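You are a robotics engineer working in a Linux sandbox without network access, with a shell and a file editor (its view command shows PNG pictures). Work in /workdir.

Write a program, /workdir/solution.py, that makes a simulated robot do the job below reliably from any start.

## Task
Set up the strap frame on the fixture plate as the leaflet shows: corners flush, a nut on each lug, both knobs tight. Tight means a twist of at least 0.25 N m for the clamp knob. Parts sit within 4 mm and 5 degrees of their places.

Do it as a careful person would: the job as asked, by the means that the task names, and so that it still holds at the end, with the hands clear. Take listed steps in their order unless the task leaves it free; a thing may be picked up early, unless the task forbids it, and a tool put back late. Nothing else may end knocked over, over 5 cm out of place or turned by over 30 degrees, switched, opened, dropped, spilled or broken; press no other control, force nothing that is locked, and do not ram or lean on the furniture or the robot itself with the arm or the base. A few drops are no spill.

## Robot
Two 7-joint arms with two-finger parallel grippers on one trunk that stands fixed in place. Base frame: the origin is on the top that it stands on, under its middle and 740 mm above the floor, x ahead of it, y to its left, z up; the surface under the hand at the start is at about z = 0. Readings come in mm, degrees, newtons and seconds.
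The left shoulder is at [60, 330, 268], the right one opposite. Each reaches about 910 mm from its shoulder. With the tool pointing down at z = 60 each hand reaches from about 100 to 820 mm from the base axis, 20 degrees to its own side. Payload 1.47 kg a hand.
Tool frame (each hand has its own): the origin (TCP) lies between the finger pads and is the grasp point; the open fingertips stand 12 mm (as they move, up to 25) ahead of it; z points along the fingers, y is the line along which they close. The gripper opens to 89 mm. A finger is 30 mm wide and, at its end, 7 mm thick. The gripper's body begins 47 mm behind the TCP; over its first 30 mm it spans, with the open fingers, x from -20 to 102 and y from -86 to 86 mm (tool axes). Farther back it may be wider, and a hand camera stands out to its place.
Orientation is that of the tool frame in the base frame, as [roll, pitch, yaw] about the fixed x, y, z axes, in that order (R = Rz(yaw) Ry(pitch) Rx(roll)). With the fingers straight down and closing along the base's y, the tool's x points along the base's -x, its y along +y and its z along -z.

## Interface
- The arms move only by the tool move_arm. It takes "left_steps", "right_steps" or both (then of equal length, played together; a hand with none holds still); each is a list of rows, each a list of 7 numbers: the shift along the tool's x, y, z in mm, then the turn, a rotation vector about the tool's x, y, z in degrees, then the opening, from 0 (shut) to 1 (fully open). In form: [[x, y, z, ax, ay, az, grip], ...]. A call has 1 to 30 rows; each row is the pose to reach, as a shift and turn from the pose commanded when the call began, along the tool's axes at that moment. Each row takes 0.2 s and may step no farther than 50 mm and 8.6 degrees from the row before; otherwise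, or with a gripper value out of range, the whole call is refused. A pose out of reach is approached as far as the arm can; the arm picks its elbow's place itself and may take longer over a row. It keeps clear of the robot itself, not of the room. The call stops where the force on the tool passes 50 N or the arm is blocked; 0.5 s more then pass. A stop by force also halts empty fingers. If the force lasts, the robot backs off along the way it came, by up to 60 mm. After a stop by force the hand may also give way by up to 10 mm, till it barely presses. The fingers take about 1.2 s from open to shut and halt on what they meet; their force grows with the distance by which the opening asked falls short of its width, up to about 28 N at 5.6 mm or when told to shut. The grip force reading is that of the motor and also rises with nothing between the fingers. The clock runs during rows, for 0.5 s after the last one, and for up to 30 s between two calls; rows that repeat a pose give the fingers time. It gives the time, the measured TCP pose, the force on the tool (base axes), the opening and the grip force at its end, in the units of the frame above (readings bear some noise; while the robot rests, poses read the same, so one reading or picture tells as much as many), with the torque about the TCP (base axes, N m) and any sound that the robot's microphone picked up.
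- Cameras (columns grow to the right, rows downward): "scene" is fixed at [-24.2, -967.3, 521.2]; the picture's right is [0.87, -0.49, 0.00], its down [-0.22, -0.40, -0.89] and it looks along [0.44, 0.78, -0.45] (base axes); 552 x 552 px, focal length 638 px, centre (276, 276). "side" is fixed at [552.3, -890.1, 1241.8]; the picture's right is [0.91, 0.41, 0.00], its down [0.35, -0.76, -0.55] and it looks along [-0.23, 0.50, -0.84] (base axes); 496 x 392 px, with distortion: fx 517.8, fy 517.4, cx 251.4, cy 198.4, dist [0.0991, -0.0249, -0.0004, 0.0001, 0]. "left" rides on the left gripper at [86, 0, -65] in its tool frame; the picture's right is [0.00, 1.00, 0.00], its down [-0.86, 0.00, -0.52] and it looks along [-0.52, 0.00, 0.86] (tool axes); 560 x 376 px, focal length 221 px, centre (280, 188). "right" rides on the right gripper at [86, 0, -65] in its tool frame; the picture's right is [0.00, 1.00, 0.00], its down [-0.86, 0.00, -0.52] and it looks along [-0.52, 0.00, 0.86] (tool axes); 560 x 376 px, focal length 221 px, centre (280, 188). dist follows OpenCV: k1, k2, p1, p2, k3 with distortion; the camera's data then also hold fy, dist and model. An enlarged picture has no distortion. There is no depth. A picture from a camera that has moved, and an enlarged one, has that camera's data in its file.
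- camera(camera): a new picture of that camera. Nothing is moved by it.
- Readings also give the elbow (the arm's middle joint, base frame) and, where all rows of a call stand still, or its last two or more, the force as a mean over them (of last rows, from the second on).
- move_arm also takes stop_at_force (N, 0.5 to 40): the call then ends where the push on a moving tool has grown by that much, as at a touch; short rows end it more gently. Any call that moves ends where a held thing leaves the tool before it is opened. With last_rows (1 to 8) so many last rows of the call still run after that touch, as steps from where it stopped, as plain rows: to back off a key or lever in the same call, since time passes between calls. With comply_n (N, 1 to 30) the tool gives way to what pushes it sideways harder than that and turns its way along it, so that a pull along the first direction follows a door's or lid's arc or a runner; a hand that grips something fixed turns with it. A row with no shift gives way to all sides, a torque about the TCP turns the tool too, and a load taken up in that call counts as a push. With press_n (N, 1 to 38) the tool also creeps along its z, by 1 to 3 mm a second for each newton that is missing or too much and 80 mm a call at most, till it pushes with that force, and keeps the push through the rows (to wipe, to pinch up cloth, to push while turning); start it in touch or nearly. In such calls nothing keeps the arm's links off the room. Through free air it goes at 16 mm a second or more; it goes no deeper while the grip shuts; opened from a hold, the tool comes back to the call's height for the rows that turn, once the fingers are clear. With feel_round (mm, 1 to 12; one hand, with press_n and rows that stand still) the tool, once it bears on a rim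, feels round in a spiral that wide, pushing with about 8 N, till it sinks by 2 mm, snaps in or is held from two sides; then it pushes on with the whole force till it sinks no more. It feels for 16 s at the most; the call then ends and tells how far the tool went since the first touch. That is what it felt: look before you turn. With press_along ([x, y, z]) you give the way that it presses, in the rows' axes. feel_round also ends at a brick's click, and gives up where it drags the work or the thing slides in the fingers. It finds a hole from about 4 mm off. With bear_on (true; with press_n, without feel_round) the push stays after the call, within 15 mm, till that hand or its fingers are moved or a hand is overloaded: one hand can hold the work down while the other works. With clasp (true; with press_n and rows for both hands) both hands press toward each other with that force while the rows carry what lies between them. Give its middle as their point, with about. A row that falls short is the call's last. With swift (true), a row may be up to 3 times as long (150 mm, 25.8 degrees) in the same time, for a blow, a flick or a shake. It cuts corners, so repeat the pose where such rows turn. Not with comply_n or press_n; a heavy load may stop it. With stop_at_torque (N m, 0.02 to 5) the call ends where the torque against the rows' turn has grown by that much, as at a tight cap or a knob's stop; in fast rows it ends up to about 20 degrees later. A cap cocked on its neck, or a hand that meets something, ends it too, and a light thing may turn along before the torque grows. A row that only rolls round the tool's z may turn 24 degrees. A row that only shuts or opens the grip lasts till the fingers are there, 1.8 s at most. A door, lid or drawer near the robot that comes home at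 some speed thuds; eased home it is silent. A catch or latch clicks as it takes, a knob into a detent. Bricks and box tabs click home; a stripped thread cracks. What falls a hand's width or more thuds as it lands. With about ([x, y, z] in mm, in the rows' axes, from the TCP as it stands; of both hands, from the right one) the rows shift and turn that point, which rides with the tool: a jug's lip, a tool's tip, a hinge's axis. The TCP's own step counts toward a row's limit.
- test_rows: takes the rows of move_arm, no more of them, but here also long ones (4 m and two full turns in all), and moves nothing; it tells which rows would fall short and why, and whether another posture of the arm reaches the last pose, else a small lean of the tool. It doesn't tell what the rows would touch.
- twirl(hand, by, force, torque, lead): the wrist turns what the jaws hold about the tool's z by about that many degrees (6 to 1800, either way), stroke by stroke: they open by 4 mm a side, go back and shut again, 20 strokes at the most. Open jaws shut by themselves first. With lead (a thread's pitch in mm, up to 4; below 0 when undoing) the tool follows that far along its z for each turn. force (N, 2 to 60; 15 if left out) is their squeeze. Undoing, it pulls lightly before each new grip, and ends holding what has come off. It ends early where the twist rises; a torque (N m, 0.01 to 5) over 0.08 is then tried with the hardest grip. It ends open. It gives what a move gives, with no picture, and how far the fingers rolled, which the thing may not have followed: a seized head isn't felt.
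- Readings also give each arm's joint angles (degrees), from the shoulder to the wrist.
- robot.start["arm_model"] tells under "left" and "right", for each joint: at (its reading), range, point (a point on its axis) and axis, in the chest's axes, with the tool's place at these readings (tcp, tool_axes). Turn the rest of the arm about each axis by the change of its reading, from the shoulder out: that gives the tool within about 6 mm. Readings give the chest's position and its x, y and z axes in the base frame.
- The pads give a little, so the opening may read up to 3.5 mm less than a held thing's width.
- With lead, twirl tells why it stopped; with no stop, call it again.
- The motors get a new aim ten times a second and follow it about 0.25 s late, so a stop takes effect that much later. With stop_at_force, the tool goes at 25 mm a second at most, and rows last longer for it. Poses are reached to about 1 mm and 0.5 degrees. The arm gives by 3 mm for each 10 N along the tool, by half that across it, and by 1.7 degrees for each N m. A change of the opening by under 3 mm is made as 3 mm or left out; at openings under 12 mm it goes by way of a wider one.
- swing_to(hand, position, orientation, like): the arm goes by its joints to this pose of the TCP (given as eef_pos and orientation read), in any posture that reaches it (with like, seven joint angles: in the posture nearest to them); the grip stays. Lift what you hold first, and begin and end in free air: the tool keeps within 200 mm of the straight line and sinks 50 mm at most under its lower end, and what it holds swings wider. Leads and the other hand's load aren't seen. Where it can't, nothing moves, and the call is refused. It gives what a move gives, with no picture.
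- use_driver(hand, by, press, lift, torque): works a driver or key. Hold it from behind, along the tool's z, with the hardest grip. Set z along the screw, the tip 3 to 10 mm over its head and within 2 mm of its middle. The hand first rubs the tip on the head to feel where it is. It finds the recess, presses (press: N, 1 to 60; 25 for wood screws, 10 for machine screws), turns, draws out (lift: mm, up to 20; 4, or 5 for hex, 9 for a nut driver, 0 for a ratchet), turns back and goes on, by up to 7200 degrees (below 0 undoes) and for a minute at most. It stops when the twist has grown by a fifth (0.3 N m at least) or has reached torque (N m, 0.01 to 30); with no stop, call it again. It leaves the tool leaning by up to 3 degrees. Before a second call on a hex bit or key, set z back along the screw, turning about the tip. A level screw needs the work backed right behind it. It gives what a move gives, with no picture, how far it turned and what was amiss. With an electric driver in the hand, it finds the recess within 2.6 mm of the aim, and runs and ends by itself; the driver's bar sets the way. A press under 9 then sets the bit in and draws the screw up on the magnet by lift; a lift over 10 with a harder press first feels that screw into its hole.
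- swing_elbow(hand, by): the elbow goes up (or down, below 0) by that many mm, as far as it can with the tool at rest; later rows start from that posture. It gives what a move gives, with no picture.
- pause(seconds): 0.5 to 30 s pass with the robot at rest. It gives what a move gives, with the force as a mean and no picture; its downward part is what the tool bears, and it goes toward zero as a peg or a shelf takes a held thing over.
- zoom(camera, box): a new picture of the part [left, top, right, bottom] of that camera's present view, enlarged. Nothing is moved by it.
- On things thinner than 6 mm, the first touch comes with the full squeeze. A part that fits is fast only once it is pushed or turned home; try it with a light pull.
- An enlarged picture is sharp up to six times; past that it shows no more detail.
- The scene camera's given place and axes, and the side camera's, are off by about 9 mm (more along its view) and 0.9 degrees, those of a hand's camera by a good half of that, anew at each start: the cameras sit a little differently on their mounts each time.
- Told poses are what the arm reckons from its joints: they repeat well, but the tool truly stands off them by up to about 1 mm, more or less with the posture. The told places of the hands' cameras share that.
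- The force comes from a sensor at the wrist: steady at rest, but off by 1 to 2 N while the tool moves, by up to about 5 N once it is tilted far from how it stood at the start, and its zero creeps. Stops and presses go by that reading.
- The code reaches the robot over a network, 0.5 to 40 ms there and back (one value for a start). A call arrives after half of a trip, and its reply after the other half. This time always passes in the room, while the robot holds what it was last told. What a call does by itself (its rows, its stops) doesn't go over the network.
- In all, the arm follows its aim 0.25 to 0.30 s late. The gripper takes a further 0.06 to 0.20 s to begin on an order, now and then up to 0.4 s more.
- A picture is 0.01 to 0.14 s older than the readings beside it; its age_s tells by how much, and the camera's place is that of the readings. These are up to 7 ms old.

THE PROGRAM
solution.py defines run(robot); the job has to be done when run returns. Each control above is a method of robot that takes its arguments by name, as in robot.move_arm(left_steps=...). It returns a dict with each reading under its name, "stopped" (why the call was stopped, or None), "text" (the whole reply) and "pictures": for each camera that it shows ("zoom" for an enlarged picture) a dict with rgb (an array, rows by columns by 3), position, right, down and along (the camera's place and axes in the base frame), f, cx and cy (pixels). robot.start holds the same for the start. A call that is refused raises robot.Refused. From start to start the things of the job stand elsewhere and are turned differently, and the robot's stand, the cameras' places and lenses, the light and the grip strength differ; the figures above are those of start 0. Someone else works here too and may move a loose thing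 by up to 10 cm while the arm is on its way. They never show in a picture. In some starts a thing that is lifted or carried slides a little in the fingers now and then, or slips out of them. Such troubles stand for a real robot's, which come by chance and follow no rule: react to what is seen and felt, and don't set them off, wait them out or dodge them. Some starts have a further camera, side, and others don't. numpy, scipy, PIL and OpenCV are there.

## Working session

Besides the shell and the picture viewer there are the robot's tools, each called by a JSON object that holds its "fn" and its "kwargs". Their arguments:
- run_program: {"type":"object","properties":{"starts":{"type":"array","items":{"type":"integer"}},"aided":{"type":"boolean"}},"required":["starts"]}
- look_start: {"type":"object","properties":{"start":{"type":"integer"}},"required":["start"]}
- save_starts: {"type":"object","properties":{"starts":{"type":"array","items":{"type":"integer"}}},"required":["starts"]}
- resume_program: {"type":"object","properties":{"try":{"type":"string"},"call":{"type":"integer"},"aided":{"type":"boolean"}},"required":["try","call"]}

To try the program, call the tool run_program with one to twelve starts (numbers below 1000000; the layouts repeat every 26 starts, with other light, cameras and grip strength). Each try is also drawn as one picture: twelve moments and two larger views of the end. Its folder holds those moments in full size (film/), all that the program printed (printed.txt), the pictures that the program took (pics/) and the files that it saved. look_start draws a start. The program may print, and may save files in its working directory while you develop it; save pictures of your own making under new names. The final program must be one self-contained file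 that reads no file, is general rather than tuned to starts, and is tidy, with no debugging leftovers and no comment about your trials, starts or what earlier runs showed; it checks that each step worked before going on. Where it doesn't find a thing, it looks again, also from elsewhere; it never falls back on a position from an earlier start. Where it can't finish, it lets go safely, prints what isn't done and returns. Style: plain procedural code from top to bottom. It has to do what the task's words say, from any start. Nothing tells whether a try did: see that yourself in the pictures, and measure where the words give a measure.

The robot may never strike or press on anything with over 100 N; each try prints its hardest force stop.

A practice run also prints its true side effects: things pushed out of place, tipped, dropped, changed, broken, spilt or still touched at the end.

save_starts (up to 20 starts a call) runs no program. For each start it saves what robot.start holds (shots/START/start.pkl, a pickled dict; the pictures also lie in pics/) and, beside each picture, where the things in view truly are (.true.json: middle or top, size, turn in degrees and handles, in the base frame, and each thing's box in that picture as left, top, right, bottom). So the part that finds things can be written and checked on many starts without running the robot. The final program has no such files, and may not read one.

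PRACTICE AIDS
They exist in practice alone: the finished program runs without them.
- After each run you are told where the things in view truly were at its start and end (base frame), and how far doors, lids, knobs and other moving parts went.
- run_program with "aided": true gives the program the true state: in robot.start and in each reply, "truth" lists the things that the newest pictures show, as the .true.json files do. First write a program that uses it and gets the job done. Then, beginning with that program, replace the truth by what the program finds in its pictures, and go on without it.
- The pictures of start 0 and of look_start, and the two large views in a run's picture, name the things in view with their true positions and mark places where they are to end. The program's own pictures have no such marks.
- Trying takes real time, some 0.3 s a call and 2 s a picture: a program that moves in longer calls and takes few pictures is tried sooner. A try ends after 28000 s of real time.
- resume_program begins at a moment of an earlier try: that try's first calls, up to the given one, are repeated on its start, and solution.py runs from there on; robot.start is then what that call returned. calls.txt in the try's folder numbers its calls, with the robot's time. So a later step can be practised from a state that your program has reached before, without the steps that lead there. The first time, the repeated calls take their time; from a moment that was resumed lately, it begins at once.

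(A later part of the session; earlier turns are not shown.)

```bash
cd /workdir && wc -l dev/*.py && cat dev/build.sh && cat dev/p1_shapes.py
```

```text
    41 dev/base0.py
    49 dev/collect.py
    92 dev/debug.py
    42 dev/exp1.py
     7 dev/fits.py
    52 dev/kin0.py
   217 dev/p1_shapes.py
   392 dev/p2_vision.py
   311 dev/p3_arm.py
   531 dev/p4_job.py
    39 dev/t_cal.py
    38 dev/t_data.py
    22 dev/t_find.py
    69 dev/t_geo.py
    12 dev/t_hold.py
    14 dev/t_lib.py
    13 dev/t_map.py
    33 dev/t_off.py
    10 dev/t_plan.py
    15 dev/t_reach.py
    34 dev/t_shape.py
     8 dev/t_show.py
   177 dev/vis.py
  2218 total
#!/bin/bash
cd /workdir/dev; cat p1_shapes.py p2_vision.py p3_arm.py p4_job.py > ../solution.py
[ "$1" = final ] || cat debug.py >> ../solution.py
python -c "import ast;ast.parse(open('/workdir/solution.py').read())" && wc -l ../solution.py
"""Sets up the strap frame on the fixture plate, in the order of the leaflet.

Lengths are in mm and angles in degrees. A pose is a 4 x 4 matrix. A thing is a dict with its
kind and its pose; a kind's own origin lies under its middle, with z up as it is fitted.
"""
from types import SimpleNamespace

import cv2
import numpy as np
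from numpy.linalg import inv, norm
from scipy.optimize import least_squares
from scipy.spatial import ConvexHull
from scipy.spatial.transform import Rotation

job = SimpleNamespace()


class Trouble(Exception):
    """A step did not work."""


# ---------------------------------------------------------------- poses

def turn(rotvec):
    return Rotation.from_rotvec(rotvec, degrees=True).as_matrix()


def rotvec_of(axes):
    return Rotation.from_matrix(axes).as_rotvec(degrees=True)


def pose(place=(0, 0, 0), axes=np.eye(3)):
    T = np.eye(4)
    T[:3, :3], T[:3, 3] = axes, place
    return T


def flat(x, y, z=0, yaw=0):
    return pose((x, y, z), turn((0, 0, yaw)))


def raised(T, height):
    return flat(0, 0, height) @ T


def apply(T, points):
    return np.asarray(points) @ T[:3, :3].T + T[:3, 3]


def heading(direction):
    return np.degrees(np.arctan2(direction[1], direction[0]))


def lean(T):
    """The angle between a pose's z and the vertical."""
    return np.degrees(np.arccos(np.clip(T[2, 2], -1, 1)))


def hand_axes(yaw, tilt):
    """Fingers down, the camera on the side opposite to yaw and lifted by tilt."""
    return turn((0, 0, yaw)) @ turn((0, tilt, 0)) @ np.diag((-1.0, 1.0, -1.0))


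# ---------------------------------------------------------------- shapes

def box(xs, ys, zs):
    return np.array([(x, y, z) for x in xs for y in ys for z in zs], float)


def lathe(*profile, sides=40, at=(0, 0)):
    angles = np.arange(sides) * 2 * np.pi / sides
    return np.array([(at[0] + r * np.cos(a), at[1] + r * np.sin(a), z) for r, z in profile for a in angles])


def star_grip():
    angles = np.radians([lobe + off for lobe in range(0, 360, 60) for off in (-12, -6, 0, 6, 12)])
    radii = 18.3 + 1.7 * np.cos(6 * angles)
    return np.array([((r - inset) * np.cos(a), (r - inset) * np.sin(a), z)
                     for inset, z in ((0, 14), (0, 24.4), (3.5, 27.5)) for a, r in zip(angles, radii)])


def planes_of(piece):
    return np.unique(ConvexHull(piece).equations.round(5), axis=0)


def skin_of(piece, step):
    """Points spread over the surface of a convex piece."""
    points = []
    for a, b, c in piece[ConvexHull(piece).simplices]:
        n = int(max(norm(b - a), norm(c - a), norm(c - b)) / step) + 1
        u, v = np.nonzero(np.add.outer(np.arange(n + 1), np.arange(n + 1)) <= n)
        points.append(a + np.outer(u, b - a) / n + np.outer(v, c - a) / n)
    points = np.vstack(points)
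    return points[np.unique(np.rint(points / step * 1.5), axis=0, return_index=True)[1]]


def shape(pieces, rims=(), step=1.5, skin=3.0):
    """A model made of convex pieces, with its edges sampled; a hole's rim is its corners and the way it faces."""
    lines = [(a, b, facing, facing) for rim, facing in rims for a, b in zip(rim, np.roll(rim, 1, axis=0))]
    for piece in pieces:
        hull = ConvexHull(piece)
        for face, neighbours in enumerate(hull.neighbors):
            for corner, other in enumerate(neighbours):
                n1, n2 = hull.equations[face, :3], hull.equations[other, :3]
                if other > face and n1 @ n2 < 0.9999:
                    lines.append((*piece[np.delete(hull.simplices[face], corner)], n1, n2))
    edges = []
    for a, b, n1, n2 in lines:
        n = max(1, round(norm(b - a) / step))
        edges += [(a + (b - a) * (k + 0.5) / n, (b - a) / n, n1, n2) for k in range(n)]
    point, along, n1, n2 = np.array(edges, float).transpose(1, 0, 2)
    corners, bend = np.vstack(pieces), (n1 * n2).sum(1)
    middle = (corners.min(0) + corners.max(0)) / 2
    return dict(pieces=pieces, hulls=[planes_of(piece) for piece in pieces], corners=corners, middle=middle,
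                radius=norm(corners - middle, axis=1).max(), height=corners[:, 2].max(),
                skin=np.vstack([skin_of(piece, skin) for piece in pieces] + [point[bend < 0.82]]),
                point=point, along=along, n1=n1, n2=n2,
                crease=np.where(bend > 0.99999, 1.0, np.where(bend < 0.82, 0.5, 0.0)))


def hole(at, z, radius, facing=1):
    return lathe((radius * 1.008, z), sides=24, at=at), (0, 0, facing)


def drilled(piece, radius, step=1.5):
    return shape([piece], [hole((0, 0), piece[:, 2].max(), radius), hole((0, 0), 0, radius, -1)], step)


def square_tube(length):
    arc = np.radians((0, 30, 60, 90))
    piece = np.array([(x, side * (10 + 2.5 * np.cos(a)), 12.5 + up * (10 + 2.5 * np.sin(a)))
                      for x in (-length / 2, length / 2) for side in (-1, 1) for up in (-1, 1) for a in arc])
    return shape([piece], [(box((end * length / 2,), (-10.5, 10.5), (2, 23))[[0, 1, 3, 2]], (end, 0, 0))
                           for end in (-1, 1)])


PLATE_TOP, STUD_TOP, PIN_TOP = 18, 50, 34
HOLES = [(x, y) for x in (-75, -25, 25, 75) for y in (-125, -75, -25, 25, 75, 125)]
STUDS = [(0, 50), (0, -50)]
PINS = [(25, 125), (-25, -125)]

SHAPES = {
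    'plate': shape([box((-100, 100), (-150, 150), (-PLATE_TOP, 0))], [hole(at, 0, 8) for at in HOLES], 3, 4),
    'plate fittings': shape([lathe((4.9, 0), (4.9, 48.5), (3.4, STUD_TOP), sides=16, at=at) for at in STUDS]
                            + [box((-12, 12), (side * 150, side * 174), (-PLATE_TOP, -8)) for side in (-1, 1)]),
    'rack': shape([box((-52, 52), (-85, 85), (0, 15))],
                  [hole((x, y), 15, 8.4) for x in (-28, 28) for y in (-56, 0, 56)], 3),
    'rail': shape([box((-29, 29), (-109, 109), (0, 4)), box((-9, 9), (-102, 102), (4, 15))], step=3),
    'leaflet': shape([np.vstack([box((0, 4), (-214, 214), (2,)), box((139, 143), (-214, 214), (271,))])], (), 8, 12),
    'column': shape([lathe((64, 0), (64, 12), sides=24), lathe((50, 12), (50, 190), sides=24),
                     lathe((62, 190), (62, 330), sides=24), box((-100, -40), (-35, 35), (0, 70))], (), 20, 8),
    'stand': shape([lathe((52, 0), (52, 135), sides=24), lathe((30, 135), (30, 400), sides=12)], (), 20, 8),
    'clutter': shape([box((-7, 7), (-7, 7), (-120, 0))], (), 20, 7),
    'stop pin': shape([lathe((5.7, 0), (7.7, 1.8), (7.7, 11)), lathe((11.7, 11), (12.5, 12), (12.5, 39.1), (10.5, 42))]),
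    'locating pin': shape([lathe((5.7, 0), (7.85, 2), (7.85, 14.2)), lathe((5.2, 14.2), (5.2, 18), (4, 20)),
                           lathe((4, 18), (4, 42.7), (2, 48))], step=1),
    'long tube': square_tube(208),
    'short tube': square_tube(72),
    'lug': drilled(box((-29, 29), (-20, 20), (0, 6)), 5.7),
    'nut': drilled(lathe((9.82, 0), (9.82, 9), sides=6), 4.2, 1),
    'bar': drilled(box((-62, 62), (-11, 11), (0, 10)), 5.6, 2),
    'washer': drilled(lathe((14, 0), (14, 4.6)), 5.3, 1),
    'knob': shape([star_grip(), lathe((9.4, 0), (9.4, 14))]),
}


def lying(kind, rotvec, period, level):
    """A way to lie on a level top, the turn after which it looks the same, and a height to look for it at."""
    axes, model = turn(rotvec), SHAPES[kind]
    place = -axes @ model['middle']
    place[2] = -(model['corners'] @ axes[2]).min()
    return pose(place, axes), period, level


# For each kind: its colour and the ways that it can lie, the fitted way first.
LOOKS = {kind: (colour, [lying(kind, *way) for way in ways]) for kind, colour, *ways in (
    ('rack', 'wood', ((0, 0, 0), 180, 14)),
    ('rail', 'any', ((0, 0, 0), 180, 3)),
    ('bar', 'blue', ((0, 0, 0), 180, 9), ((90, 0, 0), 180, 20)),
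    ('knob', 'red', ((0, 0, 0), 60, 23), ((180, 0, 0), 60, 12), ((-60, 0, 0), 360, 17)),
    ('long tube', 'steel', ((0, 0, 0), 180, 22)),
    ('stop pin', 'black', ((0, 0, 0), 1, 36), ((0, 90, 0), 360, 13), ((180, 0, 0), 1, 27)),
    ('locating pin', 'brass', ((0, 0, 0), 1, 11), ((0, 99.7, 0), 360, 6)),
    ('lug', 'steel', ((0, 0, 0), 180, 5)),
    ('short tube', 'steel', ((0, 0, 0), 180, 22), ((0, 90, 0), 90, 68)),
    ('washer', 'steel', ((0, 0, 0), 1, 4)),
    ('nut', 'steel', ((0, 0, 0), 60, 8), ((90, 0, 0), 180, 9)))}

# The leaflet's steps: the kind and its place on the plate.
PLAN = ([('stop pin', flat(x, y, -12)) for x in (75, -75) for y in (75, -75)]
        + [('locating pin', flat(x, y, -14)) for x, y in PINS]
        + [('long tube', flat(x, 0, 0, 90)) for x in (50, -50)]
        + [('short tube', flat(0, y)) for y in (91.2, -91.2)]
        + [('lug', flat(x, y)) for x, y in PINS]
        + [('nut', flat(x, y, 6)) for x, y in PINS]
        + [('bar', flat(x, y, 25)) for x, y in STUDS]
        + [('washer', flat(x, y, 35)) for x, y in STUDS]
        + [('knob', flat(x, y, 40)) for x, y in STUDS])


def finger_reach(width):
    """How far the fingertips stand ahead of the TCP; they swing on an arc."""
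    return np.sqrt(52.6 ** 2 - ((width - 20) / 2) ** 2) - 27.3


def finger_boxes(inner, outer):
    """Both fingers as (low, high) corners in the tool's frame, for all openings from inner to outer."""
    tip, back = finger_reach(np.clip(20, inner, outer)), min(finger_reach(inner), finger_reach(outer))
    sections = ((15, 7, back - 19, tip), (15, 13.5, back - 42, back - 19), (13, 24, back - 54, back - 42),
                (13, 43, -75, back - 54))
    return [np.sort([(-half, side * inner / 2, low), (half, side * (outer / 2 + thick), high)], axis=0)
            for half, thick, low, high in sections for side in (-1, 1)]


BODY_BOXES = [np.array(corners, float) for corners in (
    ((-25, -50, -75), (25, 50, -47)), ((-54, -50, -150), (40, 50, -72)), ((20, -24, -115), (103, 24, -47)),
    ((-46, -46, -290), (46, 46, -150)))]
```

```bash
cd /workdir && cat dev/p2_vision.py
```

```text
# ---------------------------------------------------------------- fitting shapes to pictures

def make_view(picture, hand, tool_pose, width):
    """A picture with its camera's pose, as told and as calibrated, and the fingers that are in the way."""
    axes = Rotation.from_matrix(np.array([picture['right'], picture['down'], picture['along']]).T).as_matrix()
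    told = pose(picture['position'], axes)
    fingers = [apply(tool_pose, box(*(corners + ((-1,), (1,))).T)) for corners in finger_boxes(width, width)]
    return dict(rgb=picture['rgb'], told=told, eye=told @ job.camera_fix[hand], hand=hand, f=picture['f'],
                centre=np.array((picture['cx'], picture['cy'])), size=np.array(picture['rgb'].shape[1::-1]),
                fingers=fingers, finger_hulls=[planes_of(piece) for piece in fingers], cache={})


def pixels(view, points):
    local = apply(inv(view['eye']), points)
    return view['centre'] + view['f'] * local[..., :2] / np.maximum(local[..., 2:], 1)


def hidden(points, eye, hulls):
    """Which points lie behind or inside one of the convex hulls, seen from the eye."""
    out = np.zeros(len(points), bool)
    for planes in hulls:
        rate = (eye - points) @ planes[:, :3].T + 1e-9
        crossing = -(points @ planes[:, :3].T + planes[:, 3] + 0.15) / rate
        enter = np.where(rate < 0, crossing, -np.inf).max(1)
        leave = np.where(rate > 0, crossing, np.inf).min(1)
        out |= (enter < leave) & (leave > 0) & (enter < 1)
    return out


def in_sight(view, points, others):
    """Which points the view shows, past the fingers and the other things."""
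    uv, eye = pixels(view, points), view['eye'][:3, 3]
    seen = ((uv > 4) & (uv < view['size'] - 4)).all(1) & ~hidden(points, eye, view['finger_hulls'])
    rays = (points - eye) / norm(points - eye, axis=1)[:, None]
    for other in others:
        model, back = SHAPES[other['kind']], inv(other['pose'])
        near = seen & (norm(np.cross(rays, middle_of(other) - eye), axis=1) < model['radius'])
        if near.any():
            seen[near] = ~hidden(apply(back, points[near]), apply(back, eye), model['hulls'])
    return seen


def middle_of(thing):
    return apply(thing['pose'], SHAPES[thing['kind']]['middle'])


def outline(view, model, T, others):
    """The edge points that the view should show: places, pixels, normals in the picture and weights."""
    eye = apply(inv(T), view['eye'][:3, 3])
    front1, front2 = (((eye - model['point']) * model[side]).sum(1) > 0 for side in ('n1', 'n2'))
    weight = np.where(front1 != front2, 1.0, model['crease'] * front1)
    keep = np.flatnonzero(weight)
    keep = keep[::len(keep) // 600 + 1]
    keep = keep[~hidden(model['point'][keep], eye, model['hulls'])]
    keep = keep[in_sight(view, apply(T, model['point'][keep]), others)]
    points = apply(T, model['point'][keep])
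    uv = pixels(view, points)
    tangent = (pixels(view, points + 0.01 * model['along'][keep] @ T[:3, :3].T) - uv) * 100
    length = norm(tangent, axis=1) + 1e-6
    return points, uv, tangent[:, ::-1] * (-1, 1) / length[:, None], weight[keep] * length


def edge_strength(view, uv, normal, step, reach):
    """The contrast across each edge point, at so many steps to either side of it."""
    level = int(np.clip(np.log2(step) + 0.5, 0, 3))
    if level not in view['cache']:
        view['cache'][level] = cv2.GaussianBlur(view['rgb'].astype(np.float32), (0, 0), 0.7 * 2 ** level)
    line = uv[:, None] - 0.5 + normal[:, None] * np.arange(-reach - 1, reach + 2)[:, None] * step
    slide = normal[:, None, ::-1] * (1.2 * step, -1.2 * step)
    colour = sum(cv2.remap(view['cache'][level], (line + k * slide).astype(np.float32), None, cv2.INTER_LINEAR,
                           borderMode=cv2.BORDER_REPLICATE) for k in (-1, 0, 1)) / 3
    slope = colour[:, 2:] - colour[:, :-2]
    return np.sqrt(slope.mean(2) ** 2 + 3 * slope.var(2)) / (colour.mean((1, 2))[:, None] + 25)


def edge_readings(views, model, T, basis, others, scale, reach):
    """For all edge points: how they shift with the pose, the contrast round them and their weight."""
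    shifts, strengths, weights = [np.zeros((0, 6))], [np.zeros((0, 2 * reach + 1))], [np.zeros(0)]
    for view in views:
        points, uv, normal, weight = outline(view, model, T, others)
        if len(points) >= 8:
            arm = points - apply(T, model['middle'])
            motion = basis[:3].T[:, None] + np.cross(np.radians(basis[3:].T)[:, None], arm)
            shift = ((pixels(view, points + 0.001 * motion) - uv) * normal).sum(2).T * 1000
            step = max(1.0, np.percentile(norm(shift, axis=1), 90) * scale / 7)
            shifts.append(shift / step)
            strengths.append(edge_strength(view, uv, normal, step, reach))
            weights.append(weight / max(2 * step, weight.mean()))
    return np.vstack(shifts), np.vstack(strengths), np.concatenate(weights)


TRIALS = np.vstack([np.zeros(6), np.random.default_rng(0).uniform(-1, 1, (1200, 6))])


def fit(views, kind, T, spread, others=(), axes=np.eye(3), rounds=4):
    """Moves a pose, by about its spread along and round the axes, till the shape's edges lie on the
    pictures' edges. Gives the pose and the share of the outline that was found."""
    model, spread = SHAPES[kind], np.array(spread, float)
    basis, free = np.kron(np.eye(2), axes) * spread, spread > 0
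    moved, share = np.zeros(6), 0.0
    for scale in [0.5 ** k for k in range(rounds)] + [0, 0, 0]:
        reach = 10 if scale else 4
        shift, strength, weight = edge_readings(views, model, T, basis, others, scale, reach)
        rows = np.arange(len(shift))
        if not len(rows):
            return T, 0.0
        if scale:
            response = strength / (strength + 0.12) * weight[:, None] / weight.sum()
            response[:, [0, -1]] = np.median(response, axis=1)[:, None]
            trials = TRIALS * scale * free
            at = np.clip(np.rint(trials @ shift.T).astype(int) + reach, 0, 2 * reach)
            change = trials[(response[rows, at].sum(1) - 0.01 * ((trials + moved) ** 2).sum(1)).argmax()]
        else:
            inner = strength[:, 1:-1]
            peaks = inner * (inner >= strength[:, :-2]) * (inner >= strength[:, 2:])
            best = (peaks * np.exp(-np.arange(1 - reach, reach) ** 2 / 8)).argmax(1)
            before, top, after = (strength[rows, best + k] for k in range(3))
            offset = best + 1 - reach + np.clip((after - before) / (2 * (2 * top - before - after) + 1e-6), -0.5, 0.5)
            trust = weight * peaks[rows, best] ** 2 / (top ** 2 + 0.06 ** 2)
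            change = np.zeros(6)
            for _ in range(5):
                w = trust / (1 + (offset - shift @ change) ** 2) ** 2
                change = np.linalg.solve(shift.T @ (shift * w[:, None]) + 4 * np.eye(6),
                                         shift.T @ (w * offset) - 4 * moved)
            share = (trust / (1 + ((offset - shift @ change) / 1.5) ** 4)).sum() / weight.sum()
        moved += change
        twist, middle = basis @ change, apply(T, model['middle'])
        T = pose(middle + twist[:3], turn(twist[3:])) @ pose(-middle) @ T
    return T, share


def calibrate(views, plate):
    """Finds how one hand's camera sits on its mount, from its views of the plate. Gives the plate's pose."""
    marks, sightings = np.array([(x, y, 0) for x, y in HOLES], float), []
    for view in views:
        seen = in_sight(view, apply(plate, marks), ())
        if seen.sum() >= 10:
            T, _ = fit([view], 'plate', plate, (20, 20, 18, 0, 0, 2))
            T, share = fit([view], 'plate', T, (3, 3, 3, 1.2, 1.2, 1.2), rounds=2)
            if share > 0.55:
                sightings.append((view, marks[seen], pixels(view, apply(T, marks[seen]))))
    if len(sightings) < 3:
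        raise Trouble('the plate shows in too few pictures')

    def misses(values):
        fix, T = pose(values[:3], turn(values[3:6])), flat(*values[6:])
        return np.concatenate([((pixels(dict(view, eye=view['told'] @ fix), apply(T, points)) - seen_at).ravel()
                                * 200 / view['f']) for view, points, seen_at in sightings]
                              + [values[:3] / 8, values[3:6], [3 * (values[8] - PLATE_TOP)]])

    best = least_squares(misses, [0] * 6 + [*plate[:3, 3], heading(plate[:, 0])], loss='soft_l1', f_scale=0.5).x
    for view in views:
        job.camera_fix[view['hand']] = pose(best[:3], turn(best[3:6]))
        view['eye'] = view['told'] @ job.camera_fix[view['hand']]
    return flat(*best[6:])


# ---------------------------------------------------------------- finding things by colour

CELL = 2.0
BENCH = ((-80, 760), (-780, 780))


def ramp(value, low, high):
    return np.clip((value - low) / (high - low), 0, 1)


def tints(view):
    """Per pixel: log brightness, log of red over green and log of blue over green."""
    red, green, blue = np.log(cv2.GaussianBlur(view['rgb'].astype(np.float32), (0, 0), 1.0) + 6).transpose(2, 0, 1)
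    return np.dstack([(red + green + blue) / 3, red - green, blue - green])


def finger_mask(view):
    mask = np.zeros(view['rgb'].shape[:2], np.uint8)
    for piece in view['fingers']:
        cv2.fillConvexPoly(mask, cv2.convexHull(pixels(view, piece).astype(np.int32)), 1)
    return cv2.dilate(mask, np.ones((9, 9), np.uint8)) > 0


def learn_table_tint(view):
    """The bench top's tint in this hand's camera: the commonest one among the brighter pixels."""
    values = tints(view)[~finger_mask(view)][::7]
    values = values[values[:, 0] > np.percentile(values[:, 0], 50)]
    tint = np.median(values, axis=0)
    for _ in range(5):
        tint = np.median(values[norm(values[:, 1:] - tint[1:], axis=1) < 0.08], axis=0)
    job.table_tint[view['hand']] = tint


def colour_map(view, colour):
    """Per pixel, from 0 to 1, how well it matches a colour; NaN where the fingers are."""
    if 'table' not in view['cache']:
        light, red, blue = (tints(view) - job.table_tint[view['hand']]).transpose(2, 0, 1)
        cool = blue - red
        table = ramp(np.abs(cool), 0.2, 0.1) * ramp(light, -1.2, -0.9)
        maps = dict(table=table, any=1 - table,
                    red=ramp(red, 0.4, 0.6),
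                    blue=ramp(cool, 0.55, 0.8),
                    wood=ramp(cool, -0.14, -0.24) * ramp(red, 0.6, 0.45),
                    brass=ramp(blue + 0.8 * red, -0.2, -0.4) * ramp(red, 0.02, 0.1),
                    black=ramp(light - 0.4 * ramp(cool, 0.1, 0.2), -0.8, -1.15) * ramp(np.hypot(red, blue), 0.55, 0.4),
                    steel=ramp(cool, 0.08, 0.18) * ramp(cool, 0.7, 0.5) * ramp(light, -1.4, -1.1))
        fingers = finger_mask(view)
        view['cache'].update({name: np.where(fingers, np.nan, m).astype(np.float32) for name, m in maps.items()})
    return view['cache'][colour]


def colour_at(view, colour, points):
    uv = np.atleast_2d(pixels(view, points) - 0.5).astype(np.float32)
    return cv2.remap(colour_map(view, colour), uv.reshape(len(uv), -1, 2), None, cv2.INTER_NEAREST,
                     borderValue=np.nan).reshape(points.shape[:-1])


def from_above(views, colour, xs, ys, z):
    """For each view, how well the cells of a level plane match a colour."""
    grid = np.stack(np.broadcast_arrays(xs[:, None], ys, z), axis=2)
    return np.array([colour_at(view, colour, grid) for view in views])


def mean_seen(values):
    return np.nansum(values, axis=0) / np.maximum(np.isfinite(values).sum(0), 1)


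def depth_in(thing, points):
    """How deep points lie in a thing; below 0, they are at least that far outside."""
    local = apply(inv(thing['pose']), points)
    return np.max([-(local @ planes[:, :3].T + planes[:, 3]).max(-1) for planes in SHAPES[thing['kind']]['hulls']], 0)


def skin_points(thing):
    return apply(thing['pose'], SHAPES[thing['kind']]['skin'])


def near(thing, others, margin):
    reach = SHAPES[thing['kind']]['radius'] + margin
    return [other for other in others if other is not thing
            and norm(middle_of(other) - middle_of(thing)) < reach + SHAPES[other['kind']]['radius']]


def overlaps(thing, others):
    return any((depth_in(other, skin_points(thing)) > -0.5).mean() > 0.5
               or (depth_in(other, skin_points(thing)) > 3).mean() > 0.05 for other in near(thing, others, 0))


def relief(things, xs, ys):
    """The height of the things over each cell."""
    heights = np.zeros((len(xs), len(ys)), np.float32)
    pieces = [apply(thing['pose'], piece) for thing in things for piece in SHAPES[thing['kind']]['pieces']]
    for piece in sorted(pieces, key=lambda piece: piece[:, 2].max()):
        cells = np.rint((piece[:, 1::-1] - (ys[0], xs[0])) / (xs[1] - xs[0])).astype(np.int32)
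        cv2.fillConvexPoly(heights, cv2.convexHull(cells), float(piece[:, 2].max()))
    return heights


def footprint(kind, T, z):
    """Two filters: the mean over this cut through the shape, and over a ring round it."""
    ticks = CELL * np.arange(-(SHAPES[kind]['radius'] // CELL + 5), SHAPES[kind]['radius'] // CELL + 6)
    inside = depth_in(dict(kind=kind, pose=T), np.stack(np.broadcast_arrays(ticks[:, None], ticks, z), axis=2)) > 0
    ring = (cv2.dilate(inside.astype(np.uint8), np.ones((7, 7), np.uint8)) > 0) & ~inside
    return inside / inside.sum(), ring / ring.sum()


def filtered(cells, kernel):
    return cv2.filter2D(cells.astype(np.float32), -1, kernel.astype(np.float32), borderType=cv2.BORDER_CONSTANT)


def proposals(views, kind, way, region, others, count):
    """The poses, on the bench or on other things, at which a kind's colour shows in its form."""
    (rest, period, level), colour = way, LOOKS[kind][0]
    xs, ys = (np.arange(low, high, CELL) for low, high in region)
    yaws = np.arange(0, period, min(20, 300 / SHAPES[kind]['radius']))
    filters = [footprint(kind, flat(0, 0, 0, yaw) @ rest, level) for yaw in yaws]
    heights, poses = relief(others, xs, ys), []
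    open_bench = cv2.dilate(heights, np.ones((11, 11), np.uint8)) == 0
    for support, low, high in ((0, 0, 8), (16, 8, 30), (45, 30, 60)):
        seen = mean_seen(from_above(views, colour, xs, ys, support + level)) * (heights < support + level + 2)
        busy = np.maximum(seen, open_bench * mean_seen(from_above(views, 'any', xs, ys, support + level)))
        scores = np.array([filtered(seen, inside) - 0.9 * filtered(busy, ring) for inside, ring in filters])
        best = scores.max(0) * (heights >= low) * (heights < high)
        for _ in range(count):
            i, j = np.unravel_index(best.argmax(), best.shape)
            if best[i, j] < 0.2:
                break
            poses.append(flat(xs[i], ys[j], heights[i, j], yaws[scores[:, i, j].argmax()]) @ rest)
            cv2.circle(best, (int(j), int(i)), 9, 0, -1)
    return poses


def colour_share(views, thing, others):
    """How much of a thing's surface shows its colour."""
    colour, skin = LOOKS[thing['kind']][0], skin_points(thing)
    skin = skin[::len(skin) // 300 + 1]
    values = [colour_at(view, colour, skin)[in_sight(view, skin, others)] for view in views]
    return float(mean_seen(np.concatenate(values)))


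def best_views(views, thing, others, count=4):
    """The views that show a thing largest and most nearly whole."""
    skin = skin_points(thing)
    skin = skin[::len(skin) // 40 + 1]
    worth = np.array([in_sight(view, skin, others).mean() ** 2 * view['f']
                      / norm(view['eye'][:3, 3] - middle_of(thing)) for view in views])
    return [views[k] for k in np.argsort(-worth)[:count] if worth[k] > 0.1 * worth.max()]


def examine(views, kind, T, others):
    """Fits a kind near a pose, lying level or leaning on something, and tells how sure that is."""
    thing = dict(kind=kind, pose=T, sure=0.0)
    views = best_views(views, thing, others)
    if not views:
        return thing
    thing['pose'], share = fit(views, kind, T, (6, 6, 0, 0, 0, min(25, 500 / SHAPES[kind]['radius'])), others)
    if len(views) > 1 and 0.25 < share < 0.8:
        sway = min(22, 500 / SHAPES[kind]['radius'])
        leaning, better = fit(views, kind, thing['pose'], (4, 4, 6, sway, sway, sway / 2), others, rounds=5)
        lowest = apply(leaning, SHAPES[kind]['corners'])[:, 2].min()
        propped = any(depth_in(other, skin_points(dict(kind=kind, pose=leaning))).max() > -2.5
                      for other in near(thing, others, 10))
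        if better > share + (0.1 if propped else 0.25) and lowest > -2:
            thing['pose'], share = leaning, better - 0.07
    thing['sure'] = share * ramp(colour_share(views, thing, others), 0.1, 0.5)
    return thing


def find(views, kind, count, others, region):
    """Up to so many things of a kind, the surest first; an unusual way or place to lie counts against them."""
    candidates, found = [], []
    for k, way in enumerate(LOOKS[kind][1]):
        for T in proposals(views, kind, way, region, others, count + 3):
            thing = examine(views, kind, T, others)
            thing['sure'] -= 0.07 * (k > 0) + 0.07 * ((T @ inv(way[0]))[2, 3] > 16)
            candidates.append(thing)
        found = []
        for thing in sorted(candidates, key=lambda thing: -thing['sure']):
            if thing['sure'] > 0.3 and len(found) < count and not overlaps(thing, others + found):
                found.append(thing)
        if sum(thing['sure'] > 0.65 for thing in found) == count:
            break
    return found


def spot_plate(view):
    """The plate's rough pose: a blue-grey slab with the yellow stripe along its front. None if it is not seen."""
    xs, ys = (np.arange(low, high, CELL) for low, high in BENCH)
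    slab = np.nan_to_num(from_above([view], 'any', xs, ys, PLATE_TOP)[0], nan=0.5)
    yellow, brown = (np.nan_to_num(from_above([view], colour, xs, ys, PLATE_TOP)[0]) for colour in ('brass', 'wood'))
    slab, yellow = slab * (1 - brown), cv2.dilate(yellow, np.ones((5, 5), np.uint8))
    candidates = []
    for yaw in range(0, 360, 4):
        inside, ring = footprint('plate', flat(0, 0, 0, yaw), -1)
        score = filtered(slab, inside - 0.8 * ring)
        for x, y in apply(flat(0, 0, 0, yaw), [(-95, y, 0) for y in range(-135, 136, 30)])[:, :2] / CELL:
            score += 0.05 * np.roll(yellow, (-round(x), -round(y)), (0, 1))
        i, j = np.unravel_index(score.argmax(), score.shape)
        candidates.append((score.max(), xs[i], ys[j], yaw))
    _, x, y, yaw = max(candidates)
    T, _ = fit([view], 'plate', flat(x, y, PLATE_TOP, yaw), (12, 12, 18, 0, 0, 4))
    tipped, share = fit([view], 'plate', T, (3, 3, 3, 1.2, 1.2, 1.2), rounds=2)
    return flat(*tipped[:2, 3], PLATE_TOP, heading(tipped[:, 0])) if share > 0.45 else None


def find_leaflet(views, plate, others):
    """The leaflet's easel, looked for all over the space behind the plate."""
    fits = []
    for x in range(160, 380, 45):
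        for y in range(-150, 151, 60):
            T = plate @ flat(x, y, -PLATE_TOP)
            fits.append(fit(best_views(views, dict(kind='leaflet', pose=T), ()), 'leaflet', T,
                            (30, 40, 0, 0, 0, 10), others, rounds=5))
    T, share = max(fits, key=lambda found: found[1])
    return [dict(kind='leaflet', pose=T)] if share > 0.45 else []


def find_clutter(views, known):
    """Posts that fill whatever else stands near the parts: space where no view sees through to the bare top."""
    xs, ys = (np.arange(low, high, 12.0) for low, high in BENCH)
    parts = [thing for thing in known if thing['kind'] in LOOKS]
    solid = cv2.dilate(relief(parts, xs, ys), np.ones((27, 27), np.uint8)) > 0
    solid &= cv2.dilate(relief(known, xs, ys), np.ones((3, 3), np.uint8)) == 0
    tops = np.zeros(solid.shape)
    for z in range(15, 120, 15):
        bare = from_above(views, 'table', xs, ys, z)
        grid = np.stack(np.broadcast_arrays(xs[:, None], ys, z), axis=2)
        for view, cells in zip(views, bare):
            cells[~in_sight(view, grid.reshape(-1, 3), known).reshape(solid.shape)] = np.nan
        solid &= np.isfinite(bare).any(0) & (np.nan_to_num(bare).max(0) < 0.5)
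        solid = cv2.morphologyEx(solid.astype(np.uint8), cv2.MORPH_OPEN, np.ones((4, 4), np.uint8)) > 0
        tops[solid] = z + 10
    return [dict(kind='clutter', pose=flat(xs[i], ys[j], tops[i, j])) for i, j in np.argwhere(tops)]
```

```bash
cd /workdir && cat dev/p3_arm.py
```

```text
# ---------------------------------------------------------------- the arms' reach and room

SIDES = {'left': 1, 'right': -1}
FULL_OPENING = 89
HIGH = 150


def chain(hand, angles):
    """For rows of joint angles: the tool's poses, and a point and the axis of each joint."""
    model, n = job.robot.start['arm_model'][hand], len(angles)
    axes, place = np.tile(np.eye(3), (n, 1, 1)), np.tile(job.robot.start['chest position'], (n, 1))
    points, hinges = [], []
    for point, hinge, change in zip(np.array(model['point']), np.array(model['axis']), (angles - model['at']).T):
        points.append(axes @ point + place)
        hinges.append(axes @ hinge)
        axes = axes @ turn(np.outer(change, hinge / norm(hinge)))
        place = points[-1] - axes @ point
    poses = np.tile(np.eye(4), (n, 1, 1))
    poses[:, :3, :3], poses[:, :3, 3] = axes @ np.transpose(model['tool_axes']), axes @ model['tcp'] + place
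    return poses, np.stack(points, 1), np.stack(hinges, 1)


def shoulder(hand):
    return np.add(job.robot.start['chest position'], job.robot.start['arm_model'][hand]['point'][0])


def postures(hand, poses, seeds=None):
    """Joint angles with the elbow up for tool poses, and how far each keeps from its ends (below 0: out of reach)."""
    model, poses = job.robot.start['arm_model'][hand], np.array(poses)
    low, high = (np.array(model['range']) + (4, -4)).T
    angles = seeds
    if seeds is None:
        angles = np.tile((0.0, -10, 0, 50, 0, 60, 0), (len(poses), 1))
        angles[:, 0] = heading((poses[:, :3, 3] - 150 * poses[:, :3, 2] - shoulder(hand)).T) * model['axis'][0][2]
        reached, _, hinges = chain(hand, angles)
        have, want = reached[:, :3, 1], poses[:, :3, 1]
        angles[:, 6] = heading(((have * want).sum(1), (np.cross(have, want) * hinges[:, 6]).sum(1)))
    for k in range(45):
        reached, points, hinges = chain(hand, angles)
        miss = np.hstack([(poses - reached)[:, :3, 3] / 300,
                          np.radians(rotvec_of(poses[:, :3, :3] @ reached[:, :3, :3].transpose(0, 2, 1)))])
        rates = np.concatenate([np.cross(hinges, reached[:, None, :3, 3] - points) / 300, hinges], 2)
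        solve = rates @ inv(rates.transpose(0, 2, 1) @ rates + 1e-3 * np.eye(6))
        ease = 0.3 * (np.clip(angles, low + 15, high - 15) - angles) - angles * (0, 0, 0.15, 0, 0.05, 0, 0)
        ease = np.radians(ease) * (k < 35)
        step = np.degrees(np.einsum('nij,nj->ni', solve, miss - np.einsum('nij,ni->nj', rates, ease)) + ease)
        angles = np.clip(angles + step / np.maximum(1, np.abs(step).max(1, keepdims=True) / 15), low, high)
    room = np.minimum(angles - low, high - angles).min(1)
    return angles, np.where((norm(miss, axis=1) < 0.003) & links_clear(hand, points), room, -1)


def links_clear(hand, points):
    """Whether the forearm and the wrist keep off the bench, the other arm and the leaflet."""
    links = np.concatenate([np.linspace(points[:, 3], points[:, 4], 6), points[None, :, 6]])
    other, = SIDES.keys() - {hand}
    clear = ((links[..., 2] > 110) & (norm(links[..., :2] - shoulder(other)[:2], axis=2) > 210)).all(0)
    for thing in job.things:
        if thing['kind'] == 'leaflet':
            clear &= (depth_in(thing, links) < -65).all(0)
    return clear


def obstacles(*left_out):
    return np.vstack([skin_points(thing) for thing in job.things if not any(thing is other for other in left_out)])


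def clearance(T, boxes, points):
    """The least distance of boxes that ride on a pose from the bench and from the points."""
    boxes = np.array(boxes)
    middles, halves = boxes.mean(1), (boxes[:, 1] - boxes[:, 0]) / 2
    least = min(30, (apply(T, middles)[:, 2] - halves @ np.abs(T[2, :3])).min())
    local = apply(inv(T), points)
    local = local[((local > boxes.min((0, 1)) - least) & (local < boxes.max((0, 1)) + least)).all(1)]
    for middle, half in zip(middles, halves):
        outside = np.maximum(np.abs(local - middle) - half, 0)
        least = min(least, np.sqrt((outside ** 2).sum(1).min(initial=1e6)))
    return least


def hand_boxes(hand):
    """The hand as it is now, with what it holds."""
    width = job.reading[hand + '_grip_width']
    boxes = finger_boxes(width, width) + BODY_BOXES
    if job.held:
        corners = apply(job.held['in_hand'], SHAPES[job.held['kind']]['corners'])
        boxes.append((corners.min(0), corners.max(0)))
    return boxes


# ---------------------------------------------------------------- moving

def call(control, **arguments):
    reply = getattr(job.robot, control)(**arguments)
    job.reading.update(reply)
    return reply


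def tool(hand):
    axes = Rotation.from_euler('xyz', job.reading[hand + '_orientation'], degrees=True).as_matrix()
    return pose(job.reading[hand + '_eef_pos'], axes)


def apart(A, B):
    """The distance and the angle between two poses."""
    return norm(A[:3, 3] - B[:3, 3]), norm(rotvec_of(A[:3, :3] @ B[:3, :3].T))


def rows_through(hand, poses, step=45):
    rows, last = [], job.aim[hand]
    for T in poses:
        shift, twist = (T - last)[:3, 3], rotvec_of(T[:3, :3] @ last[:3, :3].T)
        n = int(max(norm(shift) / step, norm(twist) / 8)) + 1
        for part in np.arange(1, n + 1) / n:
            row = inv(job.aim[hand]) @ pose(last[:3, 3] + part * shift, turn(part * twist) @ last[:3, :3])
            rows.append([*row[:3, 3], *rotvec_of(row[:3, :3]), job.opening[hand] / FULL_OPENING])
        last = T
    return {hand + '_steps': np.array(rows).tolist()}


def settle(hand, T, reply):
    """Notes where a move has left the hand and checks that it still has its load. Tells whether it got there."""
    distance, angle = apart(tool(hand), T)
    arrived = not reply['stopped'] and distance < 2.5 and angle < 2
    job.aim[hand] = T if arrived else tool(hand)
    if job.held:
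        job.held['pose'] = tool(hand) @ job.held['in_hand']
        if job.reading[hand + '_grip_width'] < job.held['width'] - 4.5 or 'left the' in str(reply['stopped']):
            lost, job.held = job.held, None
            lost['sure'] = 0
            raise Trouble(f"the {lost['kind']} has slipped out of the fingers")
    return arrived


def move(hand, *poses, step=45, **options):
    return settle(hand, poses[-1], call('move_arm', **rows_through(hand, poses, step), **options))


def feel(hand, T, force):
    """Goes slowly to a pose, or till the hand or its load touches something."""
    start, way = job.aim[hand][:3, 3], (T - job.aim[hand])[:3, 3]
    arrived = move(hand, T, step=max(2.5, norm(way) / 25), stop_at_force=force)
    if not arrived:
        job.aim[hand] = pose(start + way * ((tool(hand)[:3, 3] - start) @ way) / (way @ way), T[:3, :3])
    return arrived


def centre_on(hand, T):
    """Takes out what the joints fall short of a pose, sideways."""
    for _ in range(3):
        miss = (T - tool(hand))[:2, 3]
        if norm(miss) < 0.45 or not feel(hand, flat(*miss) @ job.aim[hand], 6):
            return


def set_grip(hand, width):
    job.opening[hand] = min(width, FULL_OPENING)
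    move(hand, job.aim[hand])


def swing(hand, T, angles):
    orientation = Rotation.from_matrix(T[:3, :3]).as_euler('xyz', degrees=True)
    reply = call('swing_to', hand=hand, position=T[:3, 3].tolist(), orientation=orientation.tolist(),
                 like=angles.tolist())
    call('pause', seconds=0.5)
    return settle(hand, T, reply)


def swing_along(hand, route, points):
    """Swings through poses if the whole way is clear. Tells whether the hand got there."""
    ends, room = postures(hand, route)
    if room.min() < 0:
        return False
    last, legs, boxes = np.array(job.reading[hand + '_joint angles']), [], hand_boxes(hand)
    for T, end in zip(route, ends):
        n = int(abs(end[0] - last[0]) / 65) + 1
        path = np.linspace(last, end, 12 * n + 1)
        poses, joints, _ = chain(hand, path)
        gaps = [clearance(P, boxes, points) for P in poses]
        if min(gaps) < min(22, gaps[0] - 3, gaps[-1] - 3) or min(gaps) <= 0 < gaps[0] or not links_clear(hand, joints).all():
            return False
        legs += list(zip(poses[12:-1:12], path[12:-1:12])) + [(T, end)]
        last = end
    try:
        return all(swing(hand, T, angles) for T, angles in legs)
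    except job.robot.Refused:
        return False


def travel(hand, T):
    """Takes a hand through free air to a pose: directly, or by a higher and wider way."""
    def aloft(P, height):
        out = P[:2, 3] - shoulder(hand)[:2]
        place = shoulder(hand)[:2] + out / norm(out) * np.clip(norm(out), 300, 560)
        return pose((*place, max(height, P[2, 3])), P[:3, :3])

    def midway(height):
        out = T[:2, 3] + tool(hand)[:2, 3] - 2 * shoulder(hand)[:2]
        return pose((*shoulder(hand)[:2] + 380 * out / norm(out), height), hand_axes(heading(out) + 180, 0))

    points = obstacles(job.held)
    for route in (lambda: [T], lambda: [aloft(T, 240), T], lambda: [aloft(tool(hand), 240), T],
                  lambda: [aloft(tool(hand), 260), aloft(T, 260), T], lambda: [midway(330), T],
                  lambda: [aloft(tool(hand), 360), aloft(T, 360), T],
                  lambda: [aloft(tool(hand), 330), midway(380), aloft(T, 330), T]):
        if swing_along(hand, route(), points):
            return True
    return False


def overhead(T):
    """The pose in free air from which a hand comes down to T."""
    rise, back = max(0, HIGH - T[2, 3]), -T[:2, 2]
    return flat(*back * 0.6 * rise * min(1, 0.5 / max(norm(back), 0.01)), rise) @ T


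def rise(hand):
    """Straight up off the work, then on into free air."""
    T = job.aim[hand]
    if T[2, 3] < HIGH - 3:
        move(hand, raised(T, min(50, HIGH - T[2, 3])), overhead(T), step=25)


def park(hand):
    rise(hand)
    set_grip(hand, 0)
    side = SIDES[hand]
    if not travel(hand, pose(shoulder(hand) + (60, side * 370, 80), hand_axes(-10 * side, 0))):
        raise Trouble(f'the {hand} arm has no way to its rest')


def use(hand):
    """Gives this hand the bench; the other one waits at its side."""
    for other in job.out - {hand}:
        park(other)
    job.out = {hand}


# ---------------------------------------------------------------- looking

def zoom(hand, corners):
    return job.robot.zoom(camera=hand, box=[float(value) for value in corners])['pictures']['zoom']


def view_of(hand, picture):
    return make_view(picture, hand, tool(hand), job.reading[hand + '_grip_width'])


def wide_view(hand):
    return view_of(hand, zoom(hand, (0, 0, *job.lens[hand]['size'])))


def panorama(hand):
    """The whole view at twice the size, joined from four enlarged pictures."""
    wide, (w, h) = wide_view(hand)['rgb'], job.lens[hand]['size'] // 2
    corners = [(x, y) for y in (0, h) for x in (0, w)]
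    pictures = [zoom(hand, (x, y, x + w, y + h)) for x, y in corners]
    tiles = [cv2.convertScaleAbs(picture['rgb'], alpha=wide[y:y + h, x:x + w].mean() / picture['rgb'].mean())
             for picture, (x, y) in zip(pictures, corners)]
    return view_of(hand, dict(pictures[0], rgb=np.vstack([np.hstack(tiles[:2]), np.hstack(tiles[2:])])))


def close_view(hand, thing, margin=8):
    """An enlarged picture of a thing and the margin round it."""
    lens = dict(job.lens[hand], eye=tool(hand) @ job.lens[hand]['mount'] @ job.camera_fix[hand])
    corners = apply(thing['pose'], SHAPES[thing['kind']]['corners'])
    uv = pixels(lens, box(*np.transpose([corners.min(0) - margin, corners.max(0) + margin])))
    low, high = np.clip(uv.min(0), 0, lens['size']), np.clip(uv.max(0), 0, lens['size'])
    half = lens['size'] / 2 * np.clip(((high - low) / lens['size']).max(), 0.2, 1)
    middle = np.clip((low + high) / 2, half, lens['size'] - half)
    return view_of(hand, zoom(hand, (*middle - half, *middle + half)))


def look_from(hand, eye, yaw, tilt):
    """Brings the camera to a place, or to the nearest one that it can take. Tells whether it got there."""
    out = np.subtract(eye[:2], shoulder(hand)[:2])
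    poses, points = [], obstacles()
    for lift, least in ((0, 250), (0, 330), (70, 330)):
        for aside in (0, 20, -20, 40, -40):
            axes = hand_axes(yaw + aside, tilt)
            place = (*shoulder(hand)[:2] + out / norm(out) * max(norm(out), least), eye[2] + lift)
            poses.append(pose(place - axes @ job.lens[hand]['mount'][:3, 3], axes))
    usable = [T for T, room in zip(poses, postures(hand, poses)[1])
              if room > 6 and T[2, 3] > 120 and clearance(T, hand_boxes(hand), points) > 25]
    return any(travel(hand, T) for T in usable[:3])


def look_round(hand, point, distance, take, stops=((45, 25), (140, 5), (225, 22), (310, 5))):
    """Views of a point from several sides."""
    use(hand)
    rise(hand)
    set_grip(hand, 0)
    views = []
    for side, tilt in stops:
        yaw = heading(point - shoulder(hand)) + side
        if look_from(hand, point - distance * hand_axes(yaw, tilt) @ (-0.42, 0, 0.91), yaw, tilt):
            views.append(take(hand))
    return views


def look_over_side(hand, aside=0):
    """Views of this hand's half of the bench."""
    use(hand)
    rise(hand)
    set_grip(hand, 0)
    views, middle = [], job.things[0]['pose'][1, 3]
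    for x, y, yaw, tilt in ((300, 170, 0, 38), (300, 470, 0, 38), (450, 440, 180, 27), (400, 160, 180, 27)):
        if look_from(hand, (x, middle + SIDES[hand] * (y - aside), 400), yaw + aside, tilt):
            views.append(panorama(hand))
    return views
```

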